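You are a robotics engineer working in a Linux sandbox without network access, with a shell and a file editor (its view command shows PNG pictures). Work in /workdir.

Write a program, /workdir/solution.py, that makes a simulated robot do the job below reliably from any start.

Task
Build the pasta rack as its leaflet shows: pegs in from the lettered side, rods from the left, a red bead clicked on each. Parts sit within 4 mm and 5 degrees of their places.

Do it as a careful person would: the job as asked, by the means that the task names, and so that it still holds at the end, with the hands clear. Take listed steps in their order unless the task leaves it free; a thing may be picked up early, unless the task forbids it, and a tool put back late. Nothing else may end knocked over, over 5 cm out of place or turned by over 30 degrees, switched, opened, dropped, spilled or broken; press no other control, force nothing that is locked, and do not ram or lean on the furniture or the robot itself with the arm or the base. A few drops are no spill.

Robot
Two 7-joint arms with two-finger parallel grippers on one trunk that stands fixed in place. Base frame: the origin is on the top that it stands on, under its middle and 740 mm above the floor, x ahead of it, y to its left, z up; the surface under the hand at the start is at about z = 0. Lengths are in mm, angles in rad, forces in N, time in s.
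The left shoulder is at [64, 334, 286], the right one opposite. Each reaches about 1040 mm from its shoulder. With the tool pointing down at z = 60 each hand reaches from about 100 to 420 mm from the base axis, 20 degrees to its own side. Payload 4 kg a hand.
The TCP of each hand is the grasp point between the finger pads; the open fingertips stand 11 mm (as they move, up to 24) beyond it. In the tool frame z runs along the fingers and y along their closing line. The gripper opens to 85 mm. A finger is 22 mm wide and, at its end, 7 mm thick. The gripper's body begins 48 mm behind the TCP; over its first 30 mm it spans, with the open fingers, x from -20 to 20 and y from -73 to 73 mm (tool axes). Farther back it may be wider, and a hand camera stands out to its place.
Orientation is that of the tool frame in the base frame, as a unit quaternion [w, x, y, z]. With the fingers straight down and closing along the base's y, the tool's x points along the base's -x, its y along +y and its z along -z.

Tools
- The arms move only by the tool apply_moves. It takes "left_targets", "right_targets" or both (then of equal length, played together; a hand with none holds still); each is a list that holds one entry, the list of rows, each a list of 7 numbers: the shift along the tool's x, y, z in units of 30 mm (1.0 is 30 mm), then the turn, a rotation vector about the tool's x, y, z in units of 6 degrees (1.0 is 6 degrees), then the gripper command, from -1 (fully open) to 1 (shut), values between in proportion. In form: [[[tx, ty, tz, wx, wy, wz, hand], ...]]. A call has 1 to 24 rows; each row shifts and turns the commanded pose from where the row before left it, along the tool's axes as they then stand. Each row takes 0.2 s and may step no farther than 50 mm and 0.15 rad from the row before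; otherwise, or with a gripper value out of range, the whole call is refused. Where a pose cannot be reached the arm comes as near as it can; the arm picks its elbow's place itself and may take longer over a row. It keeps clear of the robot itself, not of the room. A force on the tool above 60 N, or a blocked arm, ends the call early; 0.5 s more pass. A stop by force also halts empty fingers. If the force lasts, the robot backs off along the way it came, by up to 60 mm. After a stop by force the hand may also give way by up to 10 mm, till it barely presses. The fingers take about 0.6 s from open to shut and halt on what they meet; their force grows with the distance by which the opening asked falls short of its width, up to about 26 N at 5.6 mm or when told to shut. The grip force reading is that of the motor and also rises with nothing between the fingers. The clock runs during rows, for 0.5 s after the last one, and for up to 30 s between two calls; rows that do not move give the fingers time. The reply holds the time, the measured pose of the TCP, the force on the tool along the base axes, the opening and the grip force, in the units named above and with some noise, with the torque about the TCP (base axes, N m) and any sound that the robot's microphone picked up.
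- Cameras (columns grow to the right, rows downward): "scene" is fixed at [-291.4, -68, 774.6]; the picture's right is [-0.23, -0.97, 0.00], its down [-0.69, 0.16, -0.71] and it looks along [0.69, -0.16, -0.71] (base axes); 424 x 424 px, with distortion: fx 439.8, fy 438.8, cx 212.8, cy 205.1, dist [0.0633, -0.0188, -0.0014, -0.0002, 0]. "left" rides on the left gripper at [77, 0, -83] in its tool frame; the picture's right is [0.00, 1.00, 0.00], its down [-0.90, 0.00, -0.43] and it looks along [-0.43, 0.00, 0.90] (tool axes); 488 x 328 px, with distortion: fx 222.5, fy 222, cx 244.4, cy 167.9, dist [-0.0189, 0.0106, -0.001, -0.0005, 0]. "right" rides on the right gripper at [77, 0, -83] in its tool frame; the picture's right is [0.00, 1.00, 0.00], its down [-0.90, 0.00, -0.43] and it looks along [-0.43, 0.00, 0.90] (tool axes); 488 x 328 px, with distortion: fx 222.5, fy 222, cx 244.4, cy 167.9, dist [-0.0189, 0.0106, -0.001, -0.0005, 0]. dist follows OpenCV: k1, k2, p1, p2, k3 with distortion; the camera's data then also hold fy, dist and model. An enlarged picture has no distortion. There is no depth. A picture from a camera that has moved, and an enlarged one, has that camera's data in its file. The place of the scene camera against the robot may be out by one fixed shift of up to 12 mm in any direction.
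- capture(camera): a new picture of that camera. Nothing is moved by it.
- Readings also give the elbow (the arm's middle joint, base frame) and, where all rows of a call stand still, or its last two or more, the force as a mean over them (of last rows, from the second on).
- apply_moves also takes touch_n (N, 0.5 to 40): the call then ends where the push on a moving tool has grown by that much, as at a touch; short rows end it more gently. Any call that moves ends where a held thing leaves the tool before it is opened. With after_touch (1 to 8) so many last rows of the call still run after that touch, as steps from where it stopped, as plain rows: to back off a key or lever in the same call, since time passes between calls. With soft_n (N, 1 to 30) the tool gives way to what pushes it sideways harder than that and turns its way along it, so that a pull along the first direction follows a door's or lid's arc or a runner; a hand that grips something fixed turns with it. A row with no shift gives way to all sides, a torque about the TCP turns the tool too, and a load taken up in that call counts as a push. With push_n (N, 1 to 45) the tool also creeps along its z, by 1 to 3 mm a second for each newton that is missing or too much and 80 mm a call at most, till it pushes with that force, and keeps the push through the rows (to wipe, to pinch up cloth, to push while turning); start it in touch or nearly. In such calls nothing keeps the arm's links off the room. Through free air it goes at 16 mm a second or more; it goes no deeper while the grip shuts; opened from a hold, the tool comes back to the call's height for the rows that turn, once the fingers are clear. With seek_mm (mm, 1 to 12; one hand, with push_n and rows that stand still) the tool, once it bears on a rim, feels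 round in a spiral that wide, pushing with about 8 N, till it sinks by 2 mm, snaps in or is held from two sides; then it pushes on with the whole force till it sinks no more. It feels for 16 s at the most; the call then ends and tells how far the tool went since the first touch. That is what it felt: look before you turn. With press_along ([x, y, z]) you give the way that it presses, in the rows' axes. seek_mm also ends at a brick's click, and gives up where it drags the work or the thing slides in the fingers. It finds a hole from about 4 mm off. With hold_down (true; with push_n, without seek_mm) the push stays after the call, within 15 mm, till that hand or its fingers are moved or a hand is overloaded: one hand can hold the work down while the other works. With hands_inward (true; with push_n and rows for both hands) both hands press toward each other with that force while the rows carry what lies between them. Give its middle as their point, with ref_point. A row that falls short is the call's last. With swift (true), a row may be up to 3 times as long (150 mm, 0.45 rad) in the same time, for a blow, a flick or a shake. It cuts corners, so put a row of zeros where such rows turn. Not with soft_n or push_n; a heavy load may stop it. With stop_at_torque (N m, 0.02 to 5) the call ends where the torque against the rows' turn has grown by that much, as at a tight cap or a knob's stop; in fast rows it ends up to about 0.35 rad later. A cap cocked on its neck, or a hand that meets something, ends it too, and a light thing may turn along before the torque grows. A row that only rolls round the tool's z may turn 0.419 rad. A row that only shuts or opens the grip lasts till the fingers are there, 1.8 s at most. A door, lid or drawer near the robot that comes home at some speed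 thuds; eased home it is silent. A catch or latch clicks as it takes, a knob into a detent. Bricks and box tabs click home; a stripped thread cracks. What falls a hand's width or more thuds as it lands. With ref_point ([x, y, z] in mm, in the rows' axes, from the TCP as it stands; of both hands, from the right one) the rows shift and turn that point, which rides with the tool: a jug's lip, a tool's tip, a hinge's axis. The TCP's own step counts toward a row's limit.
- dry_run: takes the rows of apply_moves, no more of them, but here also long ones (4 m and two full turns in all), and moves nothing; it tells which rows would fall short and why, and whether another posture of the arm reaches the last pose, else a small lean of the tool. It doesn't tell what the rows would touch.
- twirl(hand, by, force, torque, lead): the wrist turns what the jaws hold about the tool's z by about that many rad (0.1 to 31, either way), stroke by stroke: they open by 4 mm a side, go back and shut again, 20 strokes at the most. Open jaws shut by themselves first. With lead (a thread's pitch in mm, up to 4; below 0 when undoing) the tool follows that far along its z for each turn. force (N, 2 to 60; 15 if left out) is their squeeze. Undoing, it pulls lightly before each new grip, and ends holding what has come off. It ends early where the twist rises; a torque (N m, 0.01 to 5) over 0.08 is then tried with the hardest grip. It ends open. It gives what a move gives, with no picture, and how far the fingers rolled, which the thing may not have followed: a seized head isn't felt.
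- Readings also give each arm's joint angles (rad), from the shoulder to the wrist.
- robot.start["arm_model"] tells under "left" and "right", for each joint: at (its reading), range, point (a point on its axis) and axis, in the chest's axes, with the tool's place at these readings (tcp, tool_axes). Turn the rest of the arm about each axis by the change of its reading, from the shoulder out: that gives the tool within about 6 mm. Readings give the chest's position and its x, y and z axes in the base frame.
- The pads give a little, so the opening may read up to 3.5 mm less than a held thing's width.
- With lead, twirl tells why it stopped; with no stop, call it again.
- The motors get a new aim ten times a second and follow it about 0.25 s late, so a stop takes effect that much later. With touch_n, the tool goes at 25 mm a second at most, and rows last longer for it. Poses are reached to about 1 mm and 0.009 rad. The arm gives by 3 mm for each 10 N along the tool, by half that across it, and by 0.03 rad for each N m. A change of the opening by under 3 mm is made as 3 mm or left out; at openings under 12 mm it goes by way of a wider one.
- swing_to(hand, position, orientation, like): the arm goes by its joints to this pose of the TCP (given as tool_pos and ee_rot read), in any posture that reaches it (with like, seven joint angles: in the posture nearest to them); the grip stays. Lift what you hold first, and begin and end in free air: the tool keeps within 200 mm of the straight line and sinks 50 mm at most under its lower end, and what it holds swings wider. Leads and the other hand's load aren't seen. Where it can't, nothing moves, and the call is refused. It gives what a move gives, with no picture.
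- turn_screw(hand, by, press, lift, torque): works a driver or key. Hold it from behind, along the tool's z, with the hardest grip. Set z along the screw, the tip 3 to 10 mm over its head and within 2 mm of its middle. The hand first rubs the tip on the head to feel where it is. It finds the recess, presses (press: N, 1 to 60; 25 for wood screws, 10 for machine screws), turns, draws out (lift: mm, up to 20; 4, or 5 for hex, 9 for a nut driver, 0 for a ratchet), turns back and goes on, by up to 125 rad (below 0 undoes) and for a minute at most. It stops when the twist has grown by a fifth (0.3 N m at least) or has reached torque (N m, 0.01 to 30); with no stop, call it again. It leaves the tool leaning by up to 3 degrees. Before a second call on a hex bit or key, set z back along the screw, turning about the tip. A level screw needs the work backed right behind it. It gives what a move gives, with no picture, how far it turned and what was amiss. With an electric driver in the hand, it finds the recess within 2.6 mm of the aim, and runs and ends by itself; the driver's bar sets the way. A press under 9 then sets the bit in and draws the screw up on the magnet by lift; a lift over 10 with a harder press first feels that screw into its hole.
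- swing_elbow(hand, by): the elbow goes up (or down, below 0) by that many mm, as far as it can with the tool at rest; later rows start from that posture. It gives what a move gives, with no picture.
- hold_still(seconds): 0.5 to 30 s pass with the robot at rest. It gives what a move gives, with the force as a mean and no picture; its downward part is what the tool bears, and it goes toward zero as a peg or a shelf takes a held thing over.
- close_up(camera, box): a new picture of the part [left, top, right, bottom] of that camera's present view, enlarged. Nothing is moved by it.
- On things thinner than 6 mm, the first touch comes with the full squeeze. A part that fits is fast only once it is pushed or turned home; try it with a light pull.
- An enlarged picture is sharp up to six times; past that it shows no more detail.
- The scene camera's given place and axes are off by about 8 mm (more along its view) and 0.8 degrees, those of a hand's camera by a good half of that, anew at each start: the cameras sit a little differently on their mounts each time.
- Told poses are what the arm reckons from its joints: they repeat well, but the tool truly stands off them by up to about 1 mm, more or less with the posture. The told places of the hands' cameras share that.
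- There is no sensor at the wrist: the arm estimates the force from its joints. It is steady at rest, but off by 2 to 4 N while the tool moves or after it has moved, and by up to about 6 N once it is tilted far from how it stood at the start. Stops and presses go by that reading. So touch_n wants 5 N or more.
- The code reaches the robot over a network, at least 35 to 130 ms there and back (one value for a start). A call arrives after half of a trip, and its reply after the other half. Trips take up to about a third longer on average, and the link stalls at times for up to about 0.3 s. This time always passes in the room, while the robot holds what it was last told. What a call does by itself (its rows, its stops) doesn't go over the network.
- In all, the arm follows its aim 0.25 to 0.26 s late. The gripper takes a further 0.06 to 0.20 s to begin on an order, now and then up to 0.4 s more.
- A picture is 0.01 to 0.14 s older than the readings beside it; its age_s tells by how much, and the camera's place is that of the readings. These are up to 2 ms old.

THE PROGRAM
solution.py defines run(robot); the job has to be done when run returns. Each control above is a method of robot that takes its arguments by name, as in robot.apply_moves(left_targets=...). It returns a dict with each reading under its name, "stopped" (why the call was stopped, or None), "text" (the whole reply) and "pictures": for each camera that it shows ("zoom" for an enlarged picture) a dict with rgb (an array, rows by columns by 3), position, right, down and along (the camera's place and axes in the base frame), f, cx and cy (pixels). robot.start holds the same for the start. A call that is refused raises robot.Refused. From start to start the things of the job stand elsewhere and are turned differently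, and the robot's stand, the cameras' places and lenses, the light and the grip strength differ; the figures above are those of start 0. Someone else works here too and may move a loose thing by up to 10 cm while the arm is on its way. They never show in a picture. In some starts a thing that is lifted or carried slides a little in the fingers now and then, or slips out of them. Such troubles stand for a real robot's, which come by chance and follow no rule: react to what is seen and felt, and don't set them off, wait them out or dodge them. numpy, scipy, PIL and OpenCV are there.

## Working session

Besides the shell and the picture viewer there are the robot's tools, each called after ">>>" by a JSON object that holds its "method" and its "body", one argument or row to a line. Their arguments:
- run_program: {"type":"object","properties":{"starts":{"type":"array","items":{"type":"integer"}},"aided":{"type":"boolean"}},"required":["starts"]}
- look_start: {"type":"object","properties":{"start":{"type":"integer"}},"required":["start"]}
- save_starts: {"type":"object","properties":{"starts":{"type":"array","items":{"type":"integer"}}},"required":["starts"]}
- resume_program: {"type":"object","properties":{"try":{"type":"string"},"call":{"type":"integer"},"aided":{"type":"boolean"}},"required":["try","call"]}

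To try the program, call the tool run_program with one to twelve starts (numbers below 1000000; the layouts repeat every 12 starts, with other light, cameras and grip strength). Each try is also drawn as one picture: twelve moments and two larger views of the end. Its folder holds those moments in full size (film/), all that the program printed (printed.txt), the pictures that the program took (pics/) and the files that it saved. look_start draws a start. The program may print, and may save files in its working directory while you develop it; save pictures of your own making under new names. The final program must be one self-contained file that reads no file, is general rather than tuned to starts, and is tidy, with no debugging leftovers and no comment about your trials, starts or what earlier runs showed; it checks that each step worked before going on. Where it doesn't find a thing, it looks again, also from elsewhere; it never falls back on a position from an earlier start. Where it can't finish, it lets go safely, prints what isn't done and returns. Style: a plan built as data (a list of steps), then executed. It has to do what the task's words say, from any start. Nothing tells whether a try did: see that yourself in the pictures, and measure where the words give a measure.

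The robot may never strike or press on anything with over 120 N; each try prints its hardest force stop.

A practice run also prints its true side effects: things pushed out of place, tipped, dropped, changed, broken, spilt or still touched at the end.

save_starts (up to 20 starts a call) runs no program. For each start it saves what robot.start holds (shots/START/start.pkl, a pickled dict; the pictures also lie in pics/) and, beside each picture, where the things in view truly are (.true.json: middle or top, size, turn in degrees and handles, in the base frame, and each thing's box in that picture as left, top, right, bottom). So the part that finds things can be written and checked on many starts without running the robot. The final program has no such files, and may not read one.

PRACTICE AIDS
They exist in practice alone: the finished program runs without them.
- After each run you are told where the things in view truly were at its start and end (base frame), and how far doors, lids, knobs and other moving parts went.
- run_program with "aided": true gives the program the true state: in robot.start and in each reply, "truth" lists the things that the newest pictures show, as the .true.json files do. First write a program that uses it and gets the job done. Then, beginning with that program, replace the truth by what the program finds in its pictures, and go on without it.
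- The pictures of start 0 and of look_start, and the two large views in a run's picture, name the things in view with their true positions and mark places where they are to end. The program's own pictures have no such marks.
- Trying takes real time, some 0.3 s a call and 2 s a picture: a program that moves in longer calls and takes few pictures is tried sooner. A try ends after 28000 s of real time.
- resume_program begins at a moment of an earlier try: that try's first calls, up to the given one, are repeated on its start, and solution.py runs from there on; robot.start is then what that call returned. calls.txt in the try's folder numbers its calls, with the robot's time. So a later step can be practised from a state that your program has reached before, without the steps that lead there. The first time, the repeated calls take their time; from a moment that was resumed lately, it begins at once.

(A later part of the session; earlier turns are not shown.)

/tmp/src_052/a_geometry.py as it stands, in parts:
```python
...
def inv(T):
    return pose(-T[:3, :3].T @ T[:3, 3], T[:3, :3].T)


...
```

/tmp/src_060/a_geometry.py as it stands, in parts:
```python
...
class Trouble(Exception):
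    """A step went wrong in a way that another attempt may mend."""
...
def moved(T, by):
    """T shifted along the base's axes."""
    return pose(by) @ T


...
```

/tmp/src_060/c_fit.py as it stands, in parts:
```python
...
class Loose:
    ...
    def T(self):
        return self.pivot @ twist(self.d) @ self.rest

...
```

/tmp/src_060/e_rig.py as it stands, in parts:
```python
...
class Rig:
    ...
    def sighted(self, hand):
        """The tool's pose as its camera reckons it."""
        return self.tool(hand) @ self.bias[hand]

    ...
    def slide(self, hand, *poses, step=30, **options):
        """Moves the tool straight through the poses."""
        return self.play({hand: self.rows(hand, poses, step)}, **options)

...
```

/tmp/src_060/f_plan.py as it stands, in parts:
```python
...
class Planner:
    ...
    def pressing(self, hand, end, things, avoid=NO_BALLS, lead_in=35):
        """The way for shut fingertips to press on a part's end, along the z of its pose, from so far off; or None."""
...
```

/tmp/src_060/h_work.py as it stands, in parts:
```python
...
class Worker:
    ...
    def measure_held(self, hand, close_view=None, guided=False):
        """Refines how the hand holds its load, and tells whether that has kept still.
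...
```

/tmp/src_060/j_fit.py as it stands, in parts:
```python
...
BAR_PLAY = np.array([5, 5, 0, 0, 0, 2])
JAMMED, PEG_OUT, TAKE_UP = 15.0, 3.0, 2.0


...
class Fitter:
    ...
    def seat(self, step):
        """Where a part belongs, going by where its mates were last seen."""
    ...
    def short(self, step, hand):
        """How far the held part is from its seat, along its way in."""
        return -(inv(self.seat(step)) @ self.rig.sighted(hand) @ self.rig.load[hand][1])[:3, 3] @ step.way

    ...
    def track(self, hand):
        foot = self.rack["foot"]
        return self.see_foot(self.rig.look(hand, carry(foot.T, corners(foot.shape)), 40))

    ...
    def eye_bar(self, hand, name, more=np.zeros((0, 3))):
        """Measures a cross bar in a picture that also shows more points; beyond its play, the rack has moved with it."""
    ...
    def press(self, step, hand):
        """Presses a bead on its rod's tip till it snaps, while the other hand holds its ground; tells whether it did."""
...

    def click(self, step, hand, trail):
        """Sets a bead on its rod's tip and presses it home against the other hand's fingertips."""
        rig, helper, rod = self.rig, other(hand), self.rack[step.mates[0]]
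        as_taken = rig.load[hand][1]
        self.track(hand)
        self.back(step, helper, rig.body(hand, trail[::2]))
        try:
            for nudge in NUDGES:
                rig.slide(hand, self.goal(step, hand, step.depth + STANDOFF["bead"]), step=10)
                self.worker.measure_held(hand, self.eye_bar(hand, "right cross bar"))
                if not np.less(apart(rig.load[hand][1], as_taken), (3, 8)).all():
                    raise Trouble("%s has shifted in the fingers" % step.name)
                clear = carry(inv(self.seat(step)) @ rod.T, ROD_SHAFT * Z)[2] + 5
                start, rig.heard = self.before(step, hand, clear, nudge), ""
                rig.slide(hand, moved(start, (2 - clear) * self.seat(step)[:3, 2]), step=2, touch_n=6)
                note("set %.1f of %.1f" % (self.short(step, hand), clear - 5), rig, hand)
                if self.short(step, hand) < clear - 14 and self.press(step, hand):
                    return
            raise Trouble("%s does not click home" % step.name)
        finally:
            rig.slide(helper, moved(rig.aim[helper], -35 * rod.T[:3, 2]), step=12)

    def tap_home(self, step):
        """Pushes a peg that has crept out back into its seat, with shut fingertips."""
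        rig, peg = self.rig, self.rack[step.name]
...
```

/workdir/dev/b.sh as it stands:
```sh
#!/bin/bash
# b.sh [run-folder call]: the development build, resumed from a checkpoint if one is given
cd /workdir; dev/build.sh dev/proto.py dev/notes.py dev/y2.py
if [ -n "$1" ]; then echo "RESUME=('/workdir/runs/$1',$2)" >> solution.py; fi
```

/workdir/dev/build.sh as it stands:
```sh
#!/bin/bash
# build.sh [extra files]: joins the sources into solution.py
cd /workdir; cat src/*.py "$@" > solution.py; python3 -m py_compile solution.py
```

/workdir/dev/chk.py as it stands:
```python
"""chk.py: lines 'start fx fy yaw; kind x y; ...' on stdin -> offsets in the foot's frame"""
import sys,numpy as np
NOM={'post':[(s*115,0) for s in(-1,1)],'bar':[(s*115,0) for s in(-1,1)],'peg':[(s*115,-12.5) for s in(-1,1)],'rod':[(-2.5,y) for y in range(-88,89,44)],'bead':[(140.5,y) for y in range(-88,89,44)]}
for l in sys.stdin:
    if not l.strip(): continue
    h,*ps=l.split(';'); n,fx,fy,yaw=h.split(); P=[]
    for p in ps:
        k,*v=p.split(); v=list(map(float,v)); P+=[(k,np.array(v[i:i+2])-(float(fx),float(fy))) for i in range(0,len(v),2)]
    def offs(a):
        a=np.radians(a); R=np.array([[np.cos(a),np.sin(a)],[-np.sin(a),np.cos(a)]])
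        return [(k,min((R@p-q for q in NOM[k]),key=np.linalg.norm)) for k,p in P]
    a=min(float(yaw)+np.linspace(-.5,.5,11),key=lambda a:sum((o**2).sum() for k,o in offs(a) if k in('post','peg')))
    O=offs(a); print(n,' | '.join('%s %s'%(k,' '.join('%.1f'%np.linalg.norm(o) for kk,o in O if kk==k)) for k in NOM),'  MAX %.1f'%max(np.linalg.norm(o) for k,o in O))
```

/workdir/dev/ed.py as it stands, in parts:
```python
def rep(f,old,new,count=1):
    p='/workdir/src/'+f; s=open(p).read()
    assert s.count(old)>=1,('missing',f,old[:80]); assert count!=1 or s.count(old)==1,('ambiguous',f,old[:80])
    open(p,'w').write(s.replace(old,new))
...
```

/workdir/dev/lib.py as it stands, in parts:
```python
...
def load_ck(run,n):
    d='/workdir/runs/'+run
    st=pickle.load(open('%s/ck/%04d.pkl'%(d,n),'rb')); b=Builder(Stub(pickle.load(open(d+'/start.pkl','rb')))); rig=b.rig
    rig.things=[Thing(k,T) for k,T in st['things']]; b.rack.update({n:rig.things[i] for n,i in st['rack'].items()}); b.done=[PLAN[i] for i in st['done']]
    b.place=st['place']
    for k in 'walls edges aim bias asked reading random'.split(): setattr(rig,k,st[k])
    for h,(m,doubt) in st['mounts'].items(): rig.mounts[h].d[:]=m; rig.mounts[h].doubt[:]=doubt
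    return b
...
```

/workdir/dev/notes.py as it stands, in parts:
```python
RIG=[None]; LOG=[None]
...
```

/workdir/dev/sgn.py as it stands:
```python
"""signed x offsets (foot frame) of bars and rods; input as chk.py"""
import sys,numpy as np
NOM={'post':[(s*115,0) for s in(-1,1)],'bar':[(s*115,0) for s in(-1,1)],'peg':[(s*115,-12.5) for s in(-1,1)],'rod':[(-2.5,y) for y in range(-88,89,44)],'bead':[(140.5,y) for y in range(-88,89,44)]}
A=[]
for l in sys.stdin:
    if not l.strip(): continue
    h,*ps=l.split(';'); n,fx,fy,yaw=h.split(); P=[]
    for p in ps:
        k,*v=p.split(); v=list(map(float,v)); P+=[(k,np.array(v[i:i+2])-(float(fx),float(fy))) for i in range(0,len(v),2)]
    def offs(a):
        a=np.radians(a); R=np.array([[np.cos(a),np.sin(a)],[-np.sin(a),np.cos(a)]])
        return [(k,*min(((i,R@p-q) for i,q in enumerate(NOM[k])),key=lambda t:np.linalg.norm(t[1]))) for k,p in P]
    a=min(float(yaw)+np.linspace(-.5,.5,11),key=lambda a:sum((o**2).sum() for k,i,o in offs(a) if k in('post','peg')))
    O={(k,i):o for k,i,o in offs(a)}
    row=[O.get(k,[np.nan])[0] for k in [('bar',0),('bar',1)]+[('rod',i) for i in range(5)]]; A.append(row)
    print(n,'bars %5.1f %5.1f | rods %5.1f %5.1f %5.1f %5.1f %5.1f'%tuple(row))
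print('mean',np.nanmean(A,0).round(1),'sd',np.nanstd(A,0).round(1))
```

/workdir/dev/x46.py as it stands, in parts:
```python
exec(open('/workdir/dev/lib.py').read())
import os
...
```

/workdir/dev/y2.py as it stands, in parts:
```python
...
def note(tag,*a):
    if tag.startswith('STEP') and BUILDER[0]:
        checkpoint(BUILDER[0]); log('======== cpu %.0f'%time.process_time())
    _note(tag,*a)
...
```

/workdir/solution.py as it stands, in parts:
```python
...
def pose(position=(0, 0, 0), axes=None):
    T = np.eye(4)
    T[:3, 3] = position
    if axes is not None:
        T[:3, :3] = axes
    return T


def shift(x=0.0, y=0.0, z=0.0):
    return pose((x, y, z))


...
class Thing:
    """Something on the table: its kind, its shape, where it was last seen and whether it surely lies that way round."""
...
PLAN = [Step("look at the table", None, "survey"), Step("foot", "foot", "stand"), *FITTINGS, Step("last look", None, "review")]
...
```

```bash
cd /workdir; python - <<'EOF'
import sys
sys.path.insert(0,'/workdir/dev')
from ed import *
rep('j_fit.py','''JAMMED, PEG_OUT, TAKE_UP = 15.0, 3.0, 2.0
''','''JAMMED, PEG_OUT, TAKE_UP, SNUG = 15.0, 3.0, 2.0, 1.0
''')
rep('j_fit.py','''    def click(self, step, hand, trail):
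''','''    def even_out(self, step, hand):
        """Slides a rod by its clicked bead toward its place, from which the posts' play lets it stray in the pressing."""
        rig = self.rig
        try:
            self.track(hand)
            self.worker.measure_held(hand, self.eye_bar(hand, "right cross bar"))
        except Trouble:
            note("even out", "skipped")
            return
        seats = self.seat(step), self.rack["foot"].T @ step.seat

        def beyond():
            return np.mean([(inv(seat) @ rig.sighted(hand) @ rig.load[hand][1])[2, 3] for seat in seats])

        note("even out", np.array([(inv(seat) @ rig.sighted(hand) @ rig.load[hand][1])[2, 3] for seat in seats]))
        goal = beyond() + np.clip(SNUG - beyond(), -2.5, 5)
        for _ in range(2):
            if abs(goal - beyond()) > 0.6:
                rig.slide(hand, moved(rig.aim[hand], (goal - beyond()) * seats[0][:3, 2]), step=2)
                note("evened %.1f" % beyond(), rig, hand)

    def click(self, step, hand, trail):
''')
rep('j_fit.py','''                if self.short(step, hand) < clear - 14 and self.press(step, hand):
                    return
            raise Trouble("%s does not click home" % step.name)
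        finally:
            rig.slide(helper, moved(rig.aim[helper], -35 * rod.T[:3, 2]), step=12)
''','''                if self.short(step, hand) < clear - 14 and self.press(step, hand):
                    break
            else:
                raise Trouble("%s does not click home" % step.name)
        finally:
            rig.slide(helper, moved(rig.aim[helper], -35 * rod.T[:3, 2]), step=12)
        self.even_out(step, hand)
''')
EOF
grep -n "STEP bead\|STEP last\|TROUBLE" runs/059_start126/log.txt runs/059_start131/log.txt | cut -c1-140; cat dev/y2.py
```

```text
runs/059_start126/log.txt:56:#117 TROUBLE the right arm was stopped on its way: stopped (right hand): the held thing left the tool; the comm
runs/059_start126/log.txt:95:#223 TROUBLE the fingers met something on their way to the post
runs/059_start126/log.txt:515:#881 STEP bead 1 click 1395.7
runs/059_start126/log.txt:545:#923 STEP bead 2 click 1449.4
runs/059_start126/log.txt:583:#963 STEP bead 3 click 1498.3
runs/059_start126/log.txt:615:#1003 STEP bead 4 click 1549.5
runs/059_start126/log.txt:664:#1061 STEP bead 5 click 1632.2
runs/059_start126/log.txt:694:#1107 STEP last look review 1698.6
runs/059_start131/log.txt:48:#116 TROUBLE the foot is not where it was
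runs/059_start131/log.txt:518:#982 STEP bead 1 click 1582.5
runs/059_start131/log.txt:552:#1036 STEP bead 2 click 1658.1
runs/059_start131/log.txt:580:#1081 STEP bead 3 click 1716.1
runs/059_start131/log.txt:616:#1137 STEP bead 4 click 1795.5
runs/059_start131/log.txt:646:#1186 STEP bead 5 click 1860.5
runs/059_start131/log.txt:682:#1239 STEP last look review 1935.4


RESUME=None
def checkpoint(b):
    rig=b.rig; th=rig.things
    st=dict(things=[(t.kind,t.T) for t in th],rack={n:th.index(t) for n,t in b.rack.items() if t in th},done=[[i for i,s in enumerate(PLAN) if s is p][0] for p in b.done],
        place=b.place,walls=rig.walls,edges=rig.edges,mounts={h:(m.d,m.doubt) for h,m in rig.mounts.items()},aim=rig.aim,bias=rig.bias,asked=rig.asked,
        reading={k:v for k,v in rig.reading.items() if k!='pictures'},n=rig.robot.n,random=rig.random)
    if not os.path.exists('ck'): os.mkdir('ck')
    pickle.dump(st,open('ck/%04d.pkl'%rig.robot.n,'wb'))
def restore(robot,d,n):
    st=pickle.load(open('%s/ck/%04d.pkl'%(d,n),'rb')); robot.start=pickle.load(open(d+'/start.pkl','rb')); robot.n=st['n']
    b=Builder(robot); rig=b.rig
    rig.things=[Thing(k,T) for k,T in st['things']]; b.rack.update({n:rig.things[i] for n,i in st['rack'].items()}); b.done=[PLAN[i] for i in st['done']]
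    b.place=st['place']
    for k in 'walls edges aim bias asked reading random'.split(): setattr(rig,k,st[k])
    for h,(m,doubt) in st['mounts'].items(): rig.mounts[h].d[:]=m; rig.mounts[h].doubt[:]=doubt
    return b
import os,traceback
_note=note
def note(tag,*a):
    if tag.startswith('STEP') and BUILDER[0]:
        checkpoint(BUILDER[0]); log('======== cpu %.0f'%time.process_time())
    _note(tag,*a)
BUILDER=[None]
def run(robot):
    robot=Counted(robot); LOG[0]=open('log.txt','w')
    b=restore(robot,*RESUME) if RESUME else Builder(robot)
    pickle.dump(robot.start,open('start.pkl','wb'))
    RIG[0]=b.rig; BUILDER[0]=b
    try:
        b.build(); b.finish()
    except Exception:
        log(traceback.format_exc()); print(traceback.format_exc()[-900:])
    print('t=%.0f calls %d cpu %.0f'%(b.rig.reading['clock'],robot.n,time.process_time()))
```

```bash
cd /workdir; dev/b.sh 059_start126 881; tail -1 solution.py; python -m py_compile solution.py && echo ok
```

```text
RESUME=('/workdir/runs/059_start126',881)
ok
```

>>> {"method": "resume_program", "body": {
  "try": "059_start126",
  "call": 881
}}

```text
start 126: the program ran to its end; ended at 2751 s after 901 calls; force stops 0; side effects: none; picture: runs/061_start126/film.png
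truly, at the start (base frame, mm): rack foot middle [206.0, 55.0, 27.0], turned 108.0 degrees; rack post middle [492.0, -290.0, 9.0], turned 91.0 degrees; cross bar middle [583.0, -330.0, 22.0], turned 164.0 degrees; locking peg middle [359.0, -301.0, 8.0], turned -77.0 degrees; rack post middle [445.0, -300.0, 9.0], turned 90.0 degrees; cross bar middle [375.0, -143.0, 22.0], turned -12.0 degrees; locking peg middle [366.0, -399.0, 8.0], turned -113.0 degrees; drying rod middle [152.0, 410.0, 19.0], turned 5.0 degrees; drying rod middle [197.0, 414.0, 19.0], turned 5.0 degrees; drying rod middle [243.0, 418.0, 19.0], turned 5.0 degrees; drying rod middle [289.0, 422.0, 19.0], turned 5.0 degrees; drying rod middle [335.0, 426.0, 19.0], turned 5.0 degrees; end bead middle [255.0, -172.0, 11.0], turned -137.0 degrees; end bead middle [187.0, -147.0, 11.0], turned -73.0 degrees; end bead middle [124.0, -201.0, 11.0], turned 60.0 degrees; end bead middle [228.0, -318.0, 11.0], turned -8.0 degrees
truly, at the end (base frame, mm): rack foot middle [361.0, 1.0, 27.0], turned -90.0 degrees; rack post middle [361.0, -114.0, 135.0], turned 90.0 degrees; cross bar middle [362.0, 112.0, 254.0], turned -90.0 degrees; locking peg middle [349.0, 116.0, 39.0], turned -96.0 degrees; rack post middle [362.0, 114.0, 135.0], turned 90.0 degrees; cross bar middle [424.0, -86.0, 34.0], turned -173.0 degrees; locking peg middle [349.0, -114.0, 39.0], turned -89.0 degrees; drying rod middle [361.0, 4.0, 259.0], turned 173.0 degrees; drying rod middle [406.0, 9.0, 252.0], turned 23.0 degrees; drying rod middle [450.0, 2.0, 251.0], turned 23.0 degrees; drying rod middle [317.0, 6.0, 251.0], turned 157.0 degrees; drying rod middle [274.0, 0.0, 251.0], turned 157.0 degrees; end bead middle [711.0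, -560.0, 11.0], turned -52.0 degrees; end bead middle [187.0, -147.0, 11.0], turned -73.0 degrees; end bead middle [124.0, -201.0, 11.0], turned 60.0 degrees; end bead middle [228.0, -318.0, 11.0], turned -8.0 degrees
bead 1: the right cross bar is not where it was
bead 1: the right cross bar is not where it was
bead 1: the right cross bar is not where it was
bead 1: something unknown lies in the hand's way
bead 1: a part slipped out of the fingers
bead 1: the right cross bar is not where it was
bead 1: the right arm was stopped on its way: stopped (right hand): the held thing left the tool; the commanded pose is now the measured one
bead 1: the right cross bar is not where it was
bead 1: not in its seat: rod 3
rod 3: no way to feed rod 3 home
rod 3: no way to feed rod 3 home
rod 3: no way to feed rod 3 home
rod 3: not in its seat: rod 1
rod 1: not in its seat: rod 1
rod 1: not in its seat: rod 5
rod 3: no way to feed rod 3 home
rod 3: no way to feed rod 3 home
rod 3: no way to feed rod 3 home
rod 3: no way to feed rod 3 home
rod 3: no way to feed rod 3 home
rod 3: no way to feed rod 3 home
rod 3: not in its seat: rod 4
rod 3: no way to feed rod 3 home
Not done: rod 3, rod 4, rod 5, bead 1, bead 2, bead 3, bead 4, bead 5, last look
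t=2751 calls 1782 cpu 284
```

```bash
cd /workdir; head -14 runs/061_start126/log.txt | cut -c1-170; grep -c "even" runs/061_start126/log.txt; ls runs/061_start126/film; head -3 runs/061_start126/calls.txt; ls runs/061_start126/pics | head -8
```

```text
======== cpu 1
#881 STEP bead 1 click 1395.7
#884 measure rod sup 0.92 0.87 n 131 [ 0.8   0.5   4.88  0.76 -1.28  0.16] 
#884 seated rod 1 (True, array([ 0.8 ,  0.5 ,  4.88,  0.76, -1.28,  0.16]), array([ 0.25,  0.19,  1.08,  0.85, -1.21,  0.16]))
#884 creep rod sup 0.93 0.87 n 131 [ 0.23  0.41  4.89  0.76 -1.28  0.  ] 
#884 creep (np.False_, np.float64(4.9))
#884 fetch bead 1 ('right', 38, array([ 6., -5., 28.]), array([ 226., -397.,   10.]))
#889 measure bead sup 1.00 1.00 n 73 [ 0.47 -0.75  0.    0.   -0.    0.  ] 
#890 ground (0, '')
#893 grip t=1414.0 pos [ 235.6 -400.8   28.3] F [ 1.1 -1.2  1.9] open 21.6 26.8 | None | []
#895 lifted t=1416.3 pos [ 235.8 -400.9   98. ] F [ 0.1 -0.9 -1.3] open 21.6 26.8 | None | []
#896 held bead sup 1.00 1.00 n 42 [ 0.45  0.28  0.09 -0.04 -0.01  0.04] 
#899 measure foot sup 0.76 0.62 n 279 [ 0.77  1.18 -0.    0.    0.    0.21] 
#904 measure bar sup 0.92 0.88 n 117 [ 3.9   0.14 -0.07  0.44  1.63 -0.43] 
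0
00_0s.png
01_54s.png
02_116s.png
03_268s.png
04_424s.png
05_662s.png
06_956s.png
07_1178s.png
08_1448s.png
09_1876s.png
10_2310s.png
11_2751s.png
1 1.6 s apply_moves
2 5.0 s swing_to
3 8.4 s swing_to
1002_zoom.json
1002_zoom.png
1007_zoom.json
1007_zoom.png
1008_right.json
1008_right.png
1014_zoom.json
1014_zoom.png
```

View /workdir/runs/061_start126/film.png

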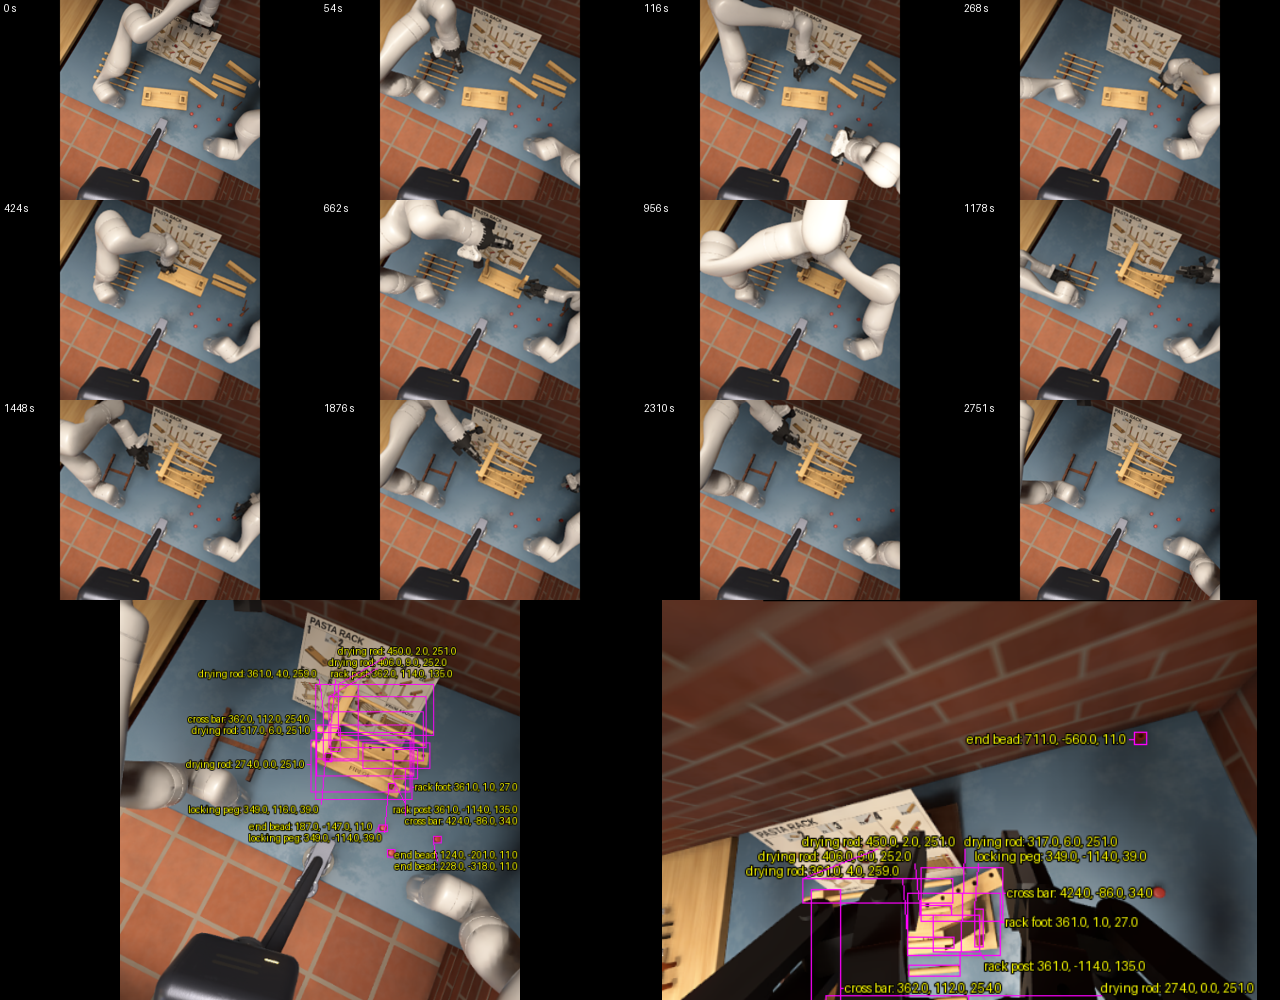

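```bash
cd /workdir; dev/b.sh; tail -3 solution.py | cut -c1-100; grep -n "^RESUME" solution.py; python -m py_compile solution.py && echo ok; python - <<'EOF'
exec(open('/workdir/dev/lib.py').read())
RIG[0]=None
b=load_ck('059_start131',1186); rig,F=b.rig,b.fitter
step=[s for s in PLAN if s.name=='bead 5'][0]
H=inv(rig.sighted('right'))@F.seat(step)@shift(z=4)
rig.load['right']=(Thing('bead',pose()),H)
F.track=lambda hand:True; F.eye_bar=lambda *a:None; F.worker.measure_held=lambda *a:True
moves=[]
rig.slide=lambda hand,T,**k: moves.append((T[:3,3]-rig.aim[hand][:3,3])@F.seat(step)[:3,2])
note=lambda *a:None
F.even_out(step,'right'); print('bead 4 mm beyond ->',np.round(moves,1))
EOF
```

```text
    except Exception:
        log(traceback.format_exc()); print(traceback.format_exc()[-900:])
    print('t=%.0f calls %d cpu %.0f'%(b.rig.reading['clock'],robot.n,time.process_time()))
3352:RESUME=None
ok
bead 4 mm beyond -> [-2.5 -2.5]
```

>>> {"method": "run_program", "body": {
  "starts": [148,149,152,154]
}}

```text
start 148: the program ran to its end; ended at 1553 s after 1081 calls; force stops 0; side effects: none; picture: runs/062_start148/film.png
truly, at the start (base frame, mm): rack foot middle [282.0, 182.0, 27.0], turned 16.0 degrees; rack post middle [528.0, -208.0, 9.0], turned 101.0 degrees; cross bar middle [390.0, -105.0, 22.0], turned 1.0 degrees; locking peg middle [306.0, -298.0, 8.0], turned -86.0 degrees; rack post middle [443.0, -210.0, 9.0], turned 89.0 degrees; cross bar middle [310.0, -153.0, 22.0], turned -5.0 degrees; locking peg middle [260.0, -361.0, 8.0], turned -83.0 degrees; drying rod middle [169.0, 493.0, 19.0], turned 9.0 degrees; drying rod middle [214.0, 500.0, 19.0], turned 9.0 degrees; drying rod middle [260.0, 507.0, 19.0],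 turned 9.0 degrees; drying rod middle [305.0, 514.0, 19.0], turned 9.0 degrees; drying rod middle [351.0, 521.0, 19.0], turned 9.0 degrees; end bead middle [172.0, 1.0, 11.0], turned 11.0 degrees; end bead middle [237.0, -43.0, 11.0], turned -21.0 degrees; end bead middle [125.0, -43.0, 11.0], turned -134.0 degrees; end bead middle [171.0, -148.0, 11.0], turned -18.0 degrees
truly, at the end (base frame, mm): rack foot middle [365.0, 178.0, 27.0], turned -71.0 degrees; rack post middle [402.0, 70.0, 135.0], turned 109.0 degrees; cross bar middle [328.0, 286.0, 254.0], turned -72.0 degrees; locking peg middle [316.0, 282.0, 39.0], turned -70.0 degrees; rack post middle [328.0, 287.0, 135.0], turned 109.0 degrees; cross bar middle [402.0, 71.0, 254.0], turned -71.0 degrees; locking peg middle [390.0, 65.0, 39.0], turned -72.0 degrees; drying rod middle [448.0, 207.0, 262.0], turned 19.0 degrees; drying rod middle [364.0, 181.0, 262.0], turned -161.0 degrees; drying rod middle [405.0, 195.0, 262.0], turned 19.0 degrees; drying rod middle [281.0, 153.0, 262.0], turned -161.0 degrees; drying rod middle [322.0, 167.0, 262.0], turned -161.0 degrees; end bead middle [326.0, 18.0, 262.0], turned -161.0 degrees; end bead middle [368.0, 31.0, 262.0], turned -161.0 degrees; end bead middle [410.0, 45.0, 262.0], turned 19.0 degrees; end bead middle [452.0, 60.0, 262.0], turned 19.0 degrees
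rod 3: rod 3 does not go into the left cross bar
The rack is built.
t=1554 calls 1079 cpu 305

start 149: the program ran to its end; ended at 1936 s after 1302 calls; force stops 0; side effects: none; picture: runs/062_start149/film.png
truly, at the start (base frame, mm): rack foot middle [284.0, 451.0, 27.0], turned 3.0 degrees; rack post middle [604.0, 25.0, 9.0], turned 52.0 degrees; cross bar middle [331.0, 246.0, 22.0], turned 20.0 degrees; locking peg middle [260.0, -4.0, 8.0], turned -124.0 degrees; rack post middle [398.0, 4.0, 9.0], turned 79.0 degrees; cross bar middle [453.0, -228.0, 22.0], turned 86.0 degrees; locking peg middle [245.0, -162.0, 8.0], turned -111.0 degrees; drying rod middle [199.0, 764.0, 19.0], turned -22.0 degrees; drying rod middle [285.0, 730.0, 19.0], turned -22.0 degrees; drying rod middle [328.0, 713.0, 19.0], turned -22.0 degrees; drying rod middle [371.0, 697.0, 19.0], turned -22.0 degrees; end bead middle [249.0, 234.0, 11.0], turned 134.0 degrees; end bead middle [244.0, 116.0, 11.0], turned -106.0 degrees; end bead middle [198.0, 87.0, 11.0], turned -75.0 degrees; end bead middle [148.0, -5.0, 11.0], turned -121.0 degrees; end bead middle [114.0, -91.0, 11.0], turned 77.0 degrees
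truly, at the end (base frame, mm): rack foot middle [366.0, 331.0, 27.0], turned -80.0 degrees; rack post middle [346.0, 445.0, 135.0], turned 100.0 degrees; cross bar middle [386.0, 219.0, 254.0], turned 100.0 degrees; locking peg middle [334.0, 442.0, 39.0], turned -79.0 degrees; rack post middle [386.0, 219.0, 135.0], turned 100.0 degrees; cross bar middle [346.0, 445.0, 254.0], turned -81.0 degrees; locking peg middle [372.0, 215.0, 39.0], turned -78.0 degrees; drying rod middle [278.0, 320.0, 262.0], turned 10.0 degrees; drying rod middle [322.0, 327.0, 262.0], turned 10.0 degrees; drying rod middle [452.0, 348.0, 262.0], turned 10.0 degrees; drying rod middle [409.0, 342.0, 262.0], turned 10.0 degrees; drying rod middle [366.0, 334.0, 262.0], turned 10.0 degrees; end bead middle [433.0, 201.0, 262.0], turned -170.0 degrees; end bead middle [390.0, 193.0, 262.0], turned -170.0 degrees; end bead middle [347.0, 186.0, 262.0], turned -170.0 degrees; end bead middle [303.0, 179.0, 262.0], turned -170.0 degrees
left cross bar: a part slipped out of the fingers
The rack is built.
t=1936 calls 1298 cpu 446

start 152: the program ran to its end; ended at 1373 s after 920 calls; force stops 0; side effects: none; picture: runs/062_start152/film.png
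truly, at the start (base frame, mm): rack foot middle [244.0, 258.0, 27.0], turned -95.0 degrees; rack post middle [548.0, -122.0, 9.0], turned 64.0 degrees; cross bar middle [422.0, 229.0, 22.0], turned 159.0 degrees; locking peg middle [348.0, -132.0, 8.0], turned -77.0 degrees; rack post middle [426.0, -57.0, 9.0], turned 90.0 degrees; cross bar middle [167.0, -139.0, 22.0], turned 27.0 degrees; locking peg middle [404.0, -233.0, 8.0], turned -61.0 degrees; drying rod middle [178.0, 594.0, 19.0], turned 16.0 degrees; drying rod middle [222.0, 607.0, 19.0], turned 16.0 degrees; drying rod middle [266.0, 619.0, 19.0], turned 16.0 degrees; drying rod middle [310.0, 632.0, 19.0], turned 16.0 degrees; drying rod middle [354.0, 645.0, 19.0], turned 16.0 degrees; end bead middle [257.0, 62.0, 11.0], turned -104.0 degrees; end bead middle [64.0, 108.0, 11.0], turned 113.0 degrees; end bead middle [173.0, 34.0, 11.0], turned -102.0 degrees; end bead middle [260.0, -91.0, 11.0], turned -71.0 degrees
truly, at the end (base frame, mm): rack foot middle [270.0, 270.0, 27.0], turned -90.0 degrees; rack post middle [270.0, 384.0, 135.0], turned 90.0 degrees; cross bar middle [270.0, 383.0, 254.0], turned 90.0 degrees; locking peg middle [258.0, 385.0, 39.0], turned -96.0 degrees; cross bar middle [270.0, 155.0, 254.0], turned 90.0 degrees; drying rod middle [271.0, 271.0, 262.0], turned 0.0 degrees; drying rod middle [357.0, 271.0, 262.0], turned 0.0 degrees; drying rod middle [315.0, 272.0, 262.0], turned 0.0 degrees; drying rod middle [227.0, 271.0, 262.0], turned 0.0 degrees; drying rod middle [182.0, 273.0, 262.0], turned 0.0 degrees; end bead middle [357.0, 128.0, 262.0], turned 0.0 degrees; end bead middle [314.0, 129.0, 262.0], turned 0.0 degrees; end bead middle [270.0, 128.0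, 262.0], turned 0.0 degrees; end bead middle [226.0, 128.0, 262.0], turned 180.0 degrees
The rack is built.
t=1373 calls 920 cpu 276

start 154: the program ran to its end; ended at 1655 s after 1126 calls; force stops 0; side effects: none; picture: runs/062_start154/film.png
truly, at the start (base frame, mm): rack foot middle [283.0, 58.0, 27.0], turned -94.0 degrees; rack post middle [521.0, -237.0, 9.0], turned 92.0 degrees; cross bar middle [393.0, -183.0, 22.0], turned 2.0 degrees; locking peg middle [249.0, -380.0, 8.0], turned -95.0 degrees; rack post middle [460.0, -289.0, 9.0], turned 92.0 degrees; cross bar middle [334.0, -255.0, 22.0], turned -6.0 degrees; locking peg middle [324.0, -465.0, 8.0], turned -72.0 degrees; drying rod middle [257.0, 393.0, 19.0], turned 0.0 degrees; drying rod middle [303.0, 392.0, 19.0], turned 0.0 degrees; drying rod middle [349.0, 392.0, 19.0], turned 0.0 degrees; drying rod middle [395.0, 392.0, 19.0], turned 0.0 degrees; drying rod middle [441.0, 392.0, 19.0], turned 0.0 degrees; end bead middle [257.0, -128.0, 11.0], turned -57.0 degrees; end bead middle [88.0, -181.0, 11.0], turned -26.0 degrees; end bead middle [146.0, -208.0, 11.0], turned -114.0 degrees; end bead middle [133.0, -302.0, 11.0], turned 43.0 degrees
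truly, at the end (base frame, mm): rack foot middle [271.0, 59.0, 27.0], turned -87.0 degrees; rack post middle [276.0, -56.0, 135.0], turned -87.0 degrees; cross bar middle [266.0, 172.0, 254.0], turned 92.0 degrees; locking peg middle [264.0, -56.0, 39.0], turned -89.0 degrees; rack post middle [266.0, 173.0, 135.0], turned 93.0 degrees; cross bar middle [276.0, -55.0, 254.0], turned -87.0 degrees; locking peg middle [253.0, 173.0, 39.0], turned -86.0 degrees; drying rod middle [315.0, 63.0, 262.0], turned -177.0 degrees; drying rod middle [271.0, 61.0, 262.0], turned -177.0 degrees; drying rod middle [359.0, 62.0, 262.0], turned -178.0 degrees; drying rod middle [183.0, 58.0, 262.0], turned -177.0 degrees; drying rod middle [227.0, 59.0, 262.0], turned -178.0 degrees; end bead middle [365.0, -81.0, 262.0], turned 3.0 degrees; end bead middle [233.0, -83.0, 262.0], turned 3.0 degrees; end bead middle [321.0, -79.0, 262.0], turned -177.0 degrees; end bead middle [277.0, -82.0, 262.0], turned 3.0 degrees
rod 5: rod 5 does not go into the right cross bar
The rack is built.
t=1655 calls 1119 cpu 389
```

```bash
cd /workdir; cat > /tmp/t062.txt <<'EOF'
148 365 178 -71; post 402 70 328 287; bar 328 286 402 71; peg 316 282 390 65; rod 448 207 364 181 405 195 281 153 322 167; bead 326 18 368 31 410 45 452 60
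149 366 331 -80; post 346 445 386 219; bar 386 219 346 445; peg 334 442 372 215; rod 278 320 322 327 452 348 409 342 366 334; bead 433 201 390 193 347 186 303 179
152 270 270 -90; post 270 384; bar 270 383 270 155; peg 258 385; rod 271 271 357 271 315 272 227 271 182 273; bead 357 128 314 129 270 128 226 128
154 271 59 -87; post 276 -56 266 173; bar 266 172 276 -55; peg 264 -56 253 173; rod 315 63 271 61 359 62 183 58 227 59; bead 365 -81 233 -83 321 -79 277 -82
EOF
python dev/chk.py < /tmp/t062.txt; python dev/sgn.py < /tmp/t062.txt; for s in 148 149 152 154; do echo "== $s"; grep -E "even|eased" runs/062_start$s/log.txt | sed -E 's/ t=.* F / F /; s/ open.*//' | cut -c1-70 | paste -sd' ' | sed 's/#[0-9]* eased/\n eased/g; s/#[0-9]* //g'; grep -E "seated (left|right) peg" runs/062_start$s/log.txt | tail -2 | cut -c1-110; done
```

```text
148 post 0.9 0.1 | bar 0.9 1.9 | peg 0.8 0.3 | rod 1.8 0.7 1.0 1.0 1.0 | bead 1.7 0.7 0.3 0.8   MAX 1.9
149 post 0.8 1.4 | bar 1.4 0.8 | peg 0.2 1.4 | rod 1.7 1.0 0.5 1.0 0.7 | bead 1.0 0.5 1.0 1.4   MAX 1.7
152 post 1.0 | bar 2.0 0.2 | peg 0.3 | rod 1.8 1.7 1.1 1.9 0.3 | bead 1.5 0.5 1.5 1.6   MAX 2.0
154 post 0.2 0.9 | bar 1.9 0.9 | peg 0.5 0.4 | rod 0.5 0.5 3.5 0.5 0.5 | bead 3.6 0.5 0.5 0.7   MAX 3.6
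148 bars   0.8  -1.8 | rods  -0.9  -0.9  -0.7  -0.7   1.8
149 bars  -0.7  -1.2 | rods  -1.6  -1.0  -0.5  -1.0   0.4
152 bars   2.0  -0.0 | rods  -0.3   1.6   1.5   0.4   1.3
154 bars   1.9  -0.9 | rods  -0.5   0.5   0.5   0.5   3.5
mean [ 1.  -1.  -0.8  0.   0.2 -0.2  1.8] sd [1.1 0.6 0.5 1.1 0.9 0.7 1.1]
== 148

 eased 2.5 F [-2.1 -1.1 -1. ] even out [2.96 3.04] evened 0.9 F [-1.1 -0.3  0.4] 
 eased 1.5 F [-1.5 -0.8 -0.7] even out [2.51 2.02] evened 1.3 F [-0.9 -1.2  0. ] 
 eased -6.5 F [-2.  -0.3 -0.6] even out [-3.1  -8.09] evened -1.3 F [-3.2  1.2  0.3] evened 0.1 F [-1.6  3.1  0.2] 
 eased 2.3 F [-0.3 -0.8  0. ] even out [1.99 2.97] evened 1.0 F [ 0.1 -0.4 -0.4] 
 eased -2.8 F [-0.7 -1.5 -1.2] even out [4.05 5.44] evened 2.3 F [-2.   0.5 -0.4]
#1070 seated right peg (True, array([ 0.07, -0.52,  0.18, -0.21, -0.01, -0.  ]), array([ 0.07, -0.52,  0.18, -
#1075 seated left peg (True, array([ 2.7 , -3.16,  2.38,  0.01, -0.03, -0.  ]), array([ 2.7 , -3.16,  2.38,  0
== 149

 eased 2.8 F [ 1.9 -2.5 -0.2] even out [3.07 2.66] evened 1.2 F [ 0.2 -1.5 -0.7] 
 eased 2.9 F [ 1.1 -1.4 -2.1] even out [4.53 6.14] evened 2.7 F [ 0.  -0.8 -1.5] 
 eased -0.8 F [ 2.5 -2.  -0.9] even out [0.04 0.93] 
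 eased 2.8 F [ 1.3 -0.9 -0.6] even out [3.53 2.39] evened 1.4 F [ 1.1 -0.2  0. ] 
 eased -2.2 F [ 1.3 -2.1  0. ] even out [-6.91 -5.49] evened -2.0 F [1.1 1.1 0.1] evened -1.2 F [1.3 1.5 0.4]
#1291 seated right peg (True, array([ 8.1 , -5.29,  1.72,  0.24, -0.09, -0.  ]), array([ 8.1 , -5.29,  1.72,  
#1295 seated left peg (True, array([ 1.68, -4.03,  1.98, -0.07,  0.09,  0.  ]), array([ 1.68, -4.03,  1.98, -0
== 152

 eased 1.0 F [-2.6 -1.1  0.7] even out [3.49 4.28] evened 2.0 F [-2.9 -1.   0.4] evened 1.1 F [-3.1 -0.7  0. ] 
 eased 0.4 F [-3.6 -1.4  0.4] even out [2.95 0.65] evened 1.2 F [-3.6 -0.7  0.7] 
 eased 0.9 F [-3.2 -2.   0. ] even out [3.02 1.47] evened 1.4 F [-3.4 -1.   0.4] 
 eased 0.7 F [-3.6 -1.   1.1] even out [1.75 1.68] evened 1.7 F [-3.6 -0.6  1.2] evened 0.4 F [-3.2 -1.   1.3] 
 eased -3.1 F [-3.5 -3.2  0. ] even out [1.45 0.66]
#913 seated right peg (True, array([ 0.1 ,  0.26,  1.31, -0.07, -0.2 , -0.  ]), array([ 0.1 ,  0.26,  1.31, -0
#917 seated left peg (True, array([-3.6 ,  2.19,  3.85, -0.11,  0.16,  0.  ]), array([-3.6 ,  2.19,  3.85, -0.
== 154

 eased 2.4 F [-2.3  0.7 -5.4] even out [2.  3.9] evened 1.7 F [-3.8  3.5 -4.5] evened 1.1 F [-3.1  2.8 -4.1] 
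 eased -2.6 F [-2.1  1.8 -3.7] even out [-1.9  -1.99] evened 0.8 F [-3.8  1.7 -5.4] 
 eased 0.7 F [-1.7 -0.1 -4.2] even out [2.39 1.81] evened 1.2 F [-2.1  0.5 -2.5] 
 eased 1.4 F [-2.3 -0.1 -1.2] even out [1.79 3.71] evened 1.6 F [-2.2  1.5 -1.4] evened 0.0 F [-2.6  1.6 -2.1] 
 eased 1.7 F [-0.6  0.5 -3.5] even out [1.28 0.26]
#1114 seated right peg (True, array([-0.18, -2.47,  2.24,  0.3 ,  0.44,  0.  ]), array([-0.18, -2.47,  2.24,  
#1115 seated left peg (True, array([-0.71,  0.04,  1.72, -0.05,  0.45,  0.  ]), array([-0.71,  0.04,  1.72, -0
```

```bash
cd /workdir; for s in 154; do n=$(grep -n "STEP bead 5" runs/062_start$s/log.txt | tail -1 | cut -d: -f1); sed -n "$n,\$p" runs/062_start$s/log.txt | grep -v "other" | sed -E 's/array//g; s/ open.*//' | cut -c1-150 | head -40; done; for s in 148 149 152 154; do echo "== $s"; grep -E "even|seated bead" runs/062_start$s/log.txt | python -c "
import sys,re
for l in sys.stdin:
    if 'even out' in l: print('\n',l.split('even out')[1].strip(),end=' ')
    elif 'evened' in l: print('>',l.split()[2],end=' ')
    else:
        a=re.findall(r'array\(\[([^\]]*)\]',l); print('| b%s %s'%(l.split()[3],l.split()[4][1:2]),*['%.1f'%float(x.split(',')[2]) for x in a],end=' ')
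print()"; done
```

```text
#1044 STEP bead 5 click 1543.8
#1045 measure rod sup 0.98 0.94 n 67 [-0.86  2.08 -1.5   0.4  -0.52  0.03] 
#1045 seated rod 5 (True, ([-0.86,  2.08, -1.5 ,  0.4 , -0.52,  0.03]), ([-1.13, -1.5 ,  0.76,  0.03, -0.44,  0.04]))
#1045 creep rod sup 0.98 0.94 n 66 [-0.59  1.83 -1.81  0.43 -0.4   0.  ] 
#1045 creep (np.False_, np.float64(-1.8))
#1045 fetch bead 5 ('right', 27, ([ 6., -5., 29.]), ([  88., -182.,   10.]))
#1055 measure bead sup 1.00 1.00 n 43 [-0.1  -0.74  0.   -0.    0.   -0.  ] 
#1056 ground (0, '')
#1059 grip t=1564.0 pos [  87.1 -173.8   29.5] F [ 0.5 -0.6 -0.6]
#1061 lifted t=1566.5 pos [  87.2 -173.9   99.8] F [-0.9 -1.5 -1.6]
#1062 held bead sup 0.98 0.95 n 46 [0.45 0.22 0.1  0.01 0.06 0.01] 
#1072 refused right [ 0.48 -0.15 -1.04  2.    1.09  0.4   2.19] -> [ 0.21 -0.39 -0.7   1.51  1.57 -0.28  2.03] [167.4 165.7 455. ] [163.81 158.23 863.
#1072 why (([ 47.64, 135.96]), 'it found no way there; nothing moved')
#1080 measure foot sup 0.86 0.75 n 202 [ 1.14 -2.37  0.   -0.   -0.    0.18] 
#1084 measure bar sup 0.97 0.93 n 270 [-0.19  1.4  -0.47 -0.13 -0.4   0.05] 
#1086 backed t=1621.4 pos [352.8 231.3 262.9] F [-1.   0.4  0.2]
#1087 measure bar sup 0.96 0.91 n 226 [ 1.82  1.33 -0.62 -0.08  0.04 -0.95] 
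#1089 measure bar sup 0.96 0.92 n 101 [-0.51  1.12  0.54  0.1  -0.1  -0.08] 
#1089 held bead sup 0.94 0.88 n 45 [ 0.59  0.21  0.27 -0.01  0.05 -0.  ] 
#1091 set 3.5 of 14.4 t=1626.8 pos [372.1 -99.8 269.5] F [-2.1 -3.3 -2.8]
#1092 press 3.6 t=1627.8 pos [372.1 -99.9 269.1] F [-1.8 -5.9 -2.2]
#1093 press 3.1 t=1628.7 pos [373.1 -99.3 269.6] F [-1.7 -8.  -1. ]
#1094 press 3.4 t=1629.7 pos [373.2 -99.6 269.5] F [ -1.9 -10.9  -0.9]
#1095 press 3.6 t=1630.7 pos [373.5 -99.8 269.3] F [ -1.4 -15.5  -1.1]
#1096 press 1.9 t=1631.6 pos [374.1 -98.1 269.1] F [ -2.1 -17.7  -1.6]
#1097 press 1.3 t=1632.6 pos [373.7 -97.5 268.9] F [ -2.3 -18.5  -1.5]
#1098 eased 1.7 t=1633.7 pos [371.2 -98.  270.6] F [-0.6  0.5 -3.5]
#1100 measure foot sup 0.93 0.91 n 162 [-0.23 -0.43  0.   -0.   -0.   -0.1 ] 
#1101 measure bar sup 0.98 0.94 n 95 [-1.39  0.9   0.5   0.14 -0.06 -0.24] 
#1101 held bead sup 0.94 0.86 n 42 [ 0.49  0.37  0.27 -0.03  0.03 -0.01] 
#1101 even out [1.28 0.26]
#1104 measure bead sup 0.98 0.98 n 43 [-1.6  -0.42  2.44 -0.   -0.   -0.  ] 
#1104 seated bead 5 (True, ([-1.6 , -0.42,  2.44, -0.  , -0.  , -0.  ]), ([-0.71, -1.29,  1.43, -0.15,  0.36, -0.  ]))
======== cpu 387
#1104 STEP last look review 1637.8
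#1105 measure foot sup 0.74 0.52 n 162 [-1.03 -1.15  0.   -0.   -0.    0.1 ] 
#1106 measure bead sup 0.99 0.99 n 43 [-1.42 -1.12  2.24  0.32 -0.41 -0.  ] 
#1106 seated bead 5 (True, ([-1.42, -1.12,  2.24,  0.32, -0.41, -0.  ]), ([-0.53, -1.99,  1.23,  0.17, -0.05, -0.  ]))
#1107 measure bead sup 0.99 0.99 n 69 [-1.33 -1.93  0.56 -0.14 -0.17 -0.  ] 
#1107 seated bead 4 (True, ([-1.33, -1.93,  0.56, -0.14, -0.17, -0.  ]), ([-0.58, -2.81, -0.63, -0.3 ,  0.15, -0.  ]))
== 148

 [2.96 3.04] > 0.9 | b1 T 0.7 0.8 
 [2.51 2.02] > 1.3 | b2 T -0.4 -0.9 
 [-3.1  -8.09] > -1.3 > 0.1 | b3 T 0.7 -4.3 
 [1.99 2.97] > 1.0 | b4 T 1.2 2.2 
 [4.05 5.44] > 2.3 | b5 T 1.7 3.1 | b5 T 1.6 3.0 | b4 T -0.6 0.6 | b3 T -0.5 0.6 | b2 T -0.7 0.3 | b1 N -0.1 0.8 | b1 T -2.2 -1.4 
== 149

 [3.07 2.66] > 1.2 | b1 T 0.6 0.1 
 [4.53 6.14] > 2.7 | b2 T -0.2 1.4 
 [0.04 0.93] | b3 T 0.4 1.3 
 [3.53 2.39] > 1.4 | b4 T -0.2 -1.3 
 [-6.91 -5.49] > -2.0 > -1.2 | b5 T -0.5 0.9 | b5 T -0.4 3.4 | b4 T 0.0 1.2 | b3 T 0.3 -1.1 | b2 T 1.1 -2.8 | b1 N 6.7 0.1 | b1 T 0.8 -5.7 
== 152

 [3.49 4.28] > 2.0 > 1.1 | b1 T 0.4 1.2 
 [2.95 0.65] > 1.2 | b2 T 0.7 -1.6 
 [3.02 1.47] > 1.4 | b3 T 0.6 -0.9 
 [1.75 1.68] > 1.7 > 0.4 | b4 T 0.6 0.6 
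 [1.45 0.66] | b5 T 1.5 0.7 | b5 T 1.0 0.3 | b4 T 1.3 0.5 | b3 T 0.3 -0.5 | b2 T 0.8 -0.2 | b1 T -0.1 -1.0 
== 154

 [2.  3.9] > 1.7 > 1.1 | b1 T 0.7 2.5 
 [-1.9  -1.99] > 0.8 | b2 T 1.9 1.8 
 [2.39 1.81] > 1.2 | b3 T 1.5 0.9 
 [1.79 3.71] > 1.6 > 0.0 | b4 T -1.0 0.9 
 [1.28 0.26] | b5 T 2.4 1.4 | b5 T 2.2 1.2 | b4 T 0.6 -0.6 | b3 T 1.1 -0.2 | b2 T 0.8 -0.8 | b1 T -1.0 -2.8 
```

```bash
cd /workdir; python - <<'EOF'
import sys
sys.path.insert(0,'/workdir/dev')
from ed import *
rep('j_fit.py','JAMMED, PEG_OUT, TAKE_UP, SNUG = 15.0, 3.0, 2.0, 1.0','JAMMED, PEG_OUT, TAKE_UP, SNUG = 15.0, 3.0, 2.0, 0.5')
EOF
python dev/strip.py; python -m py_compile solution.py && echo ok; grep -nE "note\(|pickle|open\(|truth|RESUME" solution.py; grep -n "def even_out" -A46 solution.py; rm -rf /tmp/src_063; cp -r src /tmp/src_063; cp solution.py /tmp/solution_063.py
```

```text
unused arg sink {'trail'}
unused arg survey {'step'}
unused arg stand {'step'}
unused arg review {'step'}
unused arg dislike {'axes'}
unused arg dislike {'axes'}
undefined set()
unused attrs set() lines 3184 longest 130
ok
2734:    def even_out(self, step, hand):
2735-        """Slides a rod by its clicked bead toward its place, from which the posts' play lets it stray in the pressing."""
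2736-        rig = self.rig
2737-        try:
2738-            self.track(hand)
2739-            self.worker.measure_held(hand, self.eye_bar(hand, "right cross bar"))
2740-        except Trouble:
2741-            return
2742-        seats = self.seat(step), self.rack["foot"].T @ step.seat
2743-
2744-        def beyond():
2745-            return np.mean([(inv(seat) @ rig.sighted(hand) @ rig.load[hand][1])[2, 3] for seat in seats])
2746-
2747-        goal = beyond() + np.clip(SNUG - beyond(), -2.5, 5)
2748-        for _ in range(2):
2749-            if abs(goal - beyond()) > 0.6:
2750-                rig.slide(hand, moved(rig.aim[hand], (goal - beyond()) * seats[0][:3, 2]), step=2)
2751-
2752-    def click(self, step, hand, trail):
2753-        """Sets a bead on its rod's tip and presses it home against the other hand's fingertips."""
2754-        rig, helper, rod = self.rig, other(hand), self.rack[step.mates[0]]
2755-        as_taken = rig.load[hand][1]
2756-        self.track(hand)
2757-        self.back(step, helper, rig.body(hand, trail[::2]))
2758-        try:
2759-            for nudge in NUDGES:
2760-                rig.slide(hand, self.goal(step, hand, step.depth + STANDOFF["bead"]), step=10)
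2761-                self.worker.measure_held(hand, self.eye_bar(hand, "right cross bar"))
2762-                if not np.less(apart(rig.load[hand][1], as_taken), (3, 8)).all():
2763-                    raise Trouble("%s has shifted in the fingers" % step.name)
2764-                clear = carry(inv(self.seat(step)) @ rod.T, ROD_SHAFT * Z)[2] + 5
2765-                start, rig.heard = self.before(step, hand, clear, nudge), ""
2766-                rig.slide(hand, moved(start, (2 - clear) * self.seat(step)[:3, 2]), step=2, touch_n=6)
2767-                if self.short(step, hand) < clear - 14 and self.press(step, hand):
2768-                    break
2769-            else:
2770-                raise Trouble("%s does not click home" % step.name)
2771-        finally:
2772-            rig.slide(helper, moved(rig.aim[helper], -35 * rod.T[:3, 2]), step=12)
2773-        self.even_out(step, hand)
2774-
2775-    def tap_home(self, step):
2776-        """Pushes a peg that has crept out back into its seat, with shut fingertips."""
2777-        rig, peg = self.rig, self.rack[step.name]
2778-        head, others = self.seat(step) @ shift(z=-PEG_HEAD), [thing for thing in rig.things if thing is not peg]
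2779-        ways = (self.planner.pressing(hand, head, others, lead_in=self.lacks(step) + 25) for hand in HANDS)
2780-        way = min(filter(None, ways), key=lambda way: way.cost, default=None)
```

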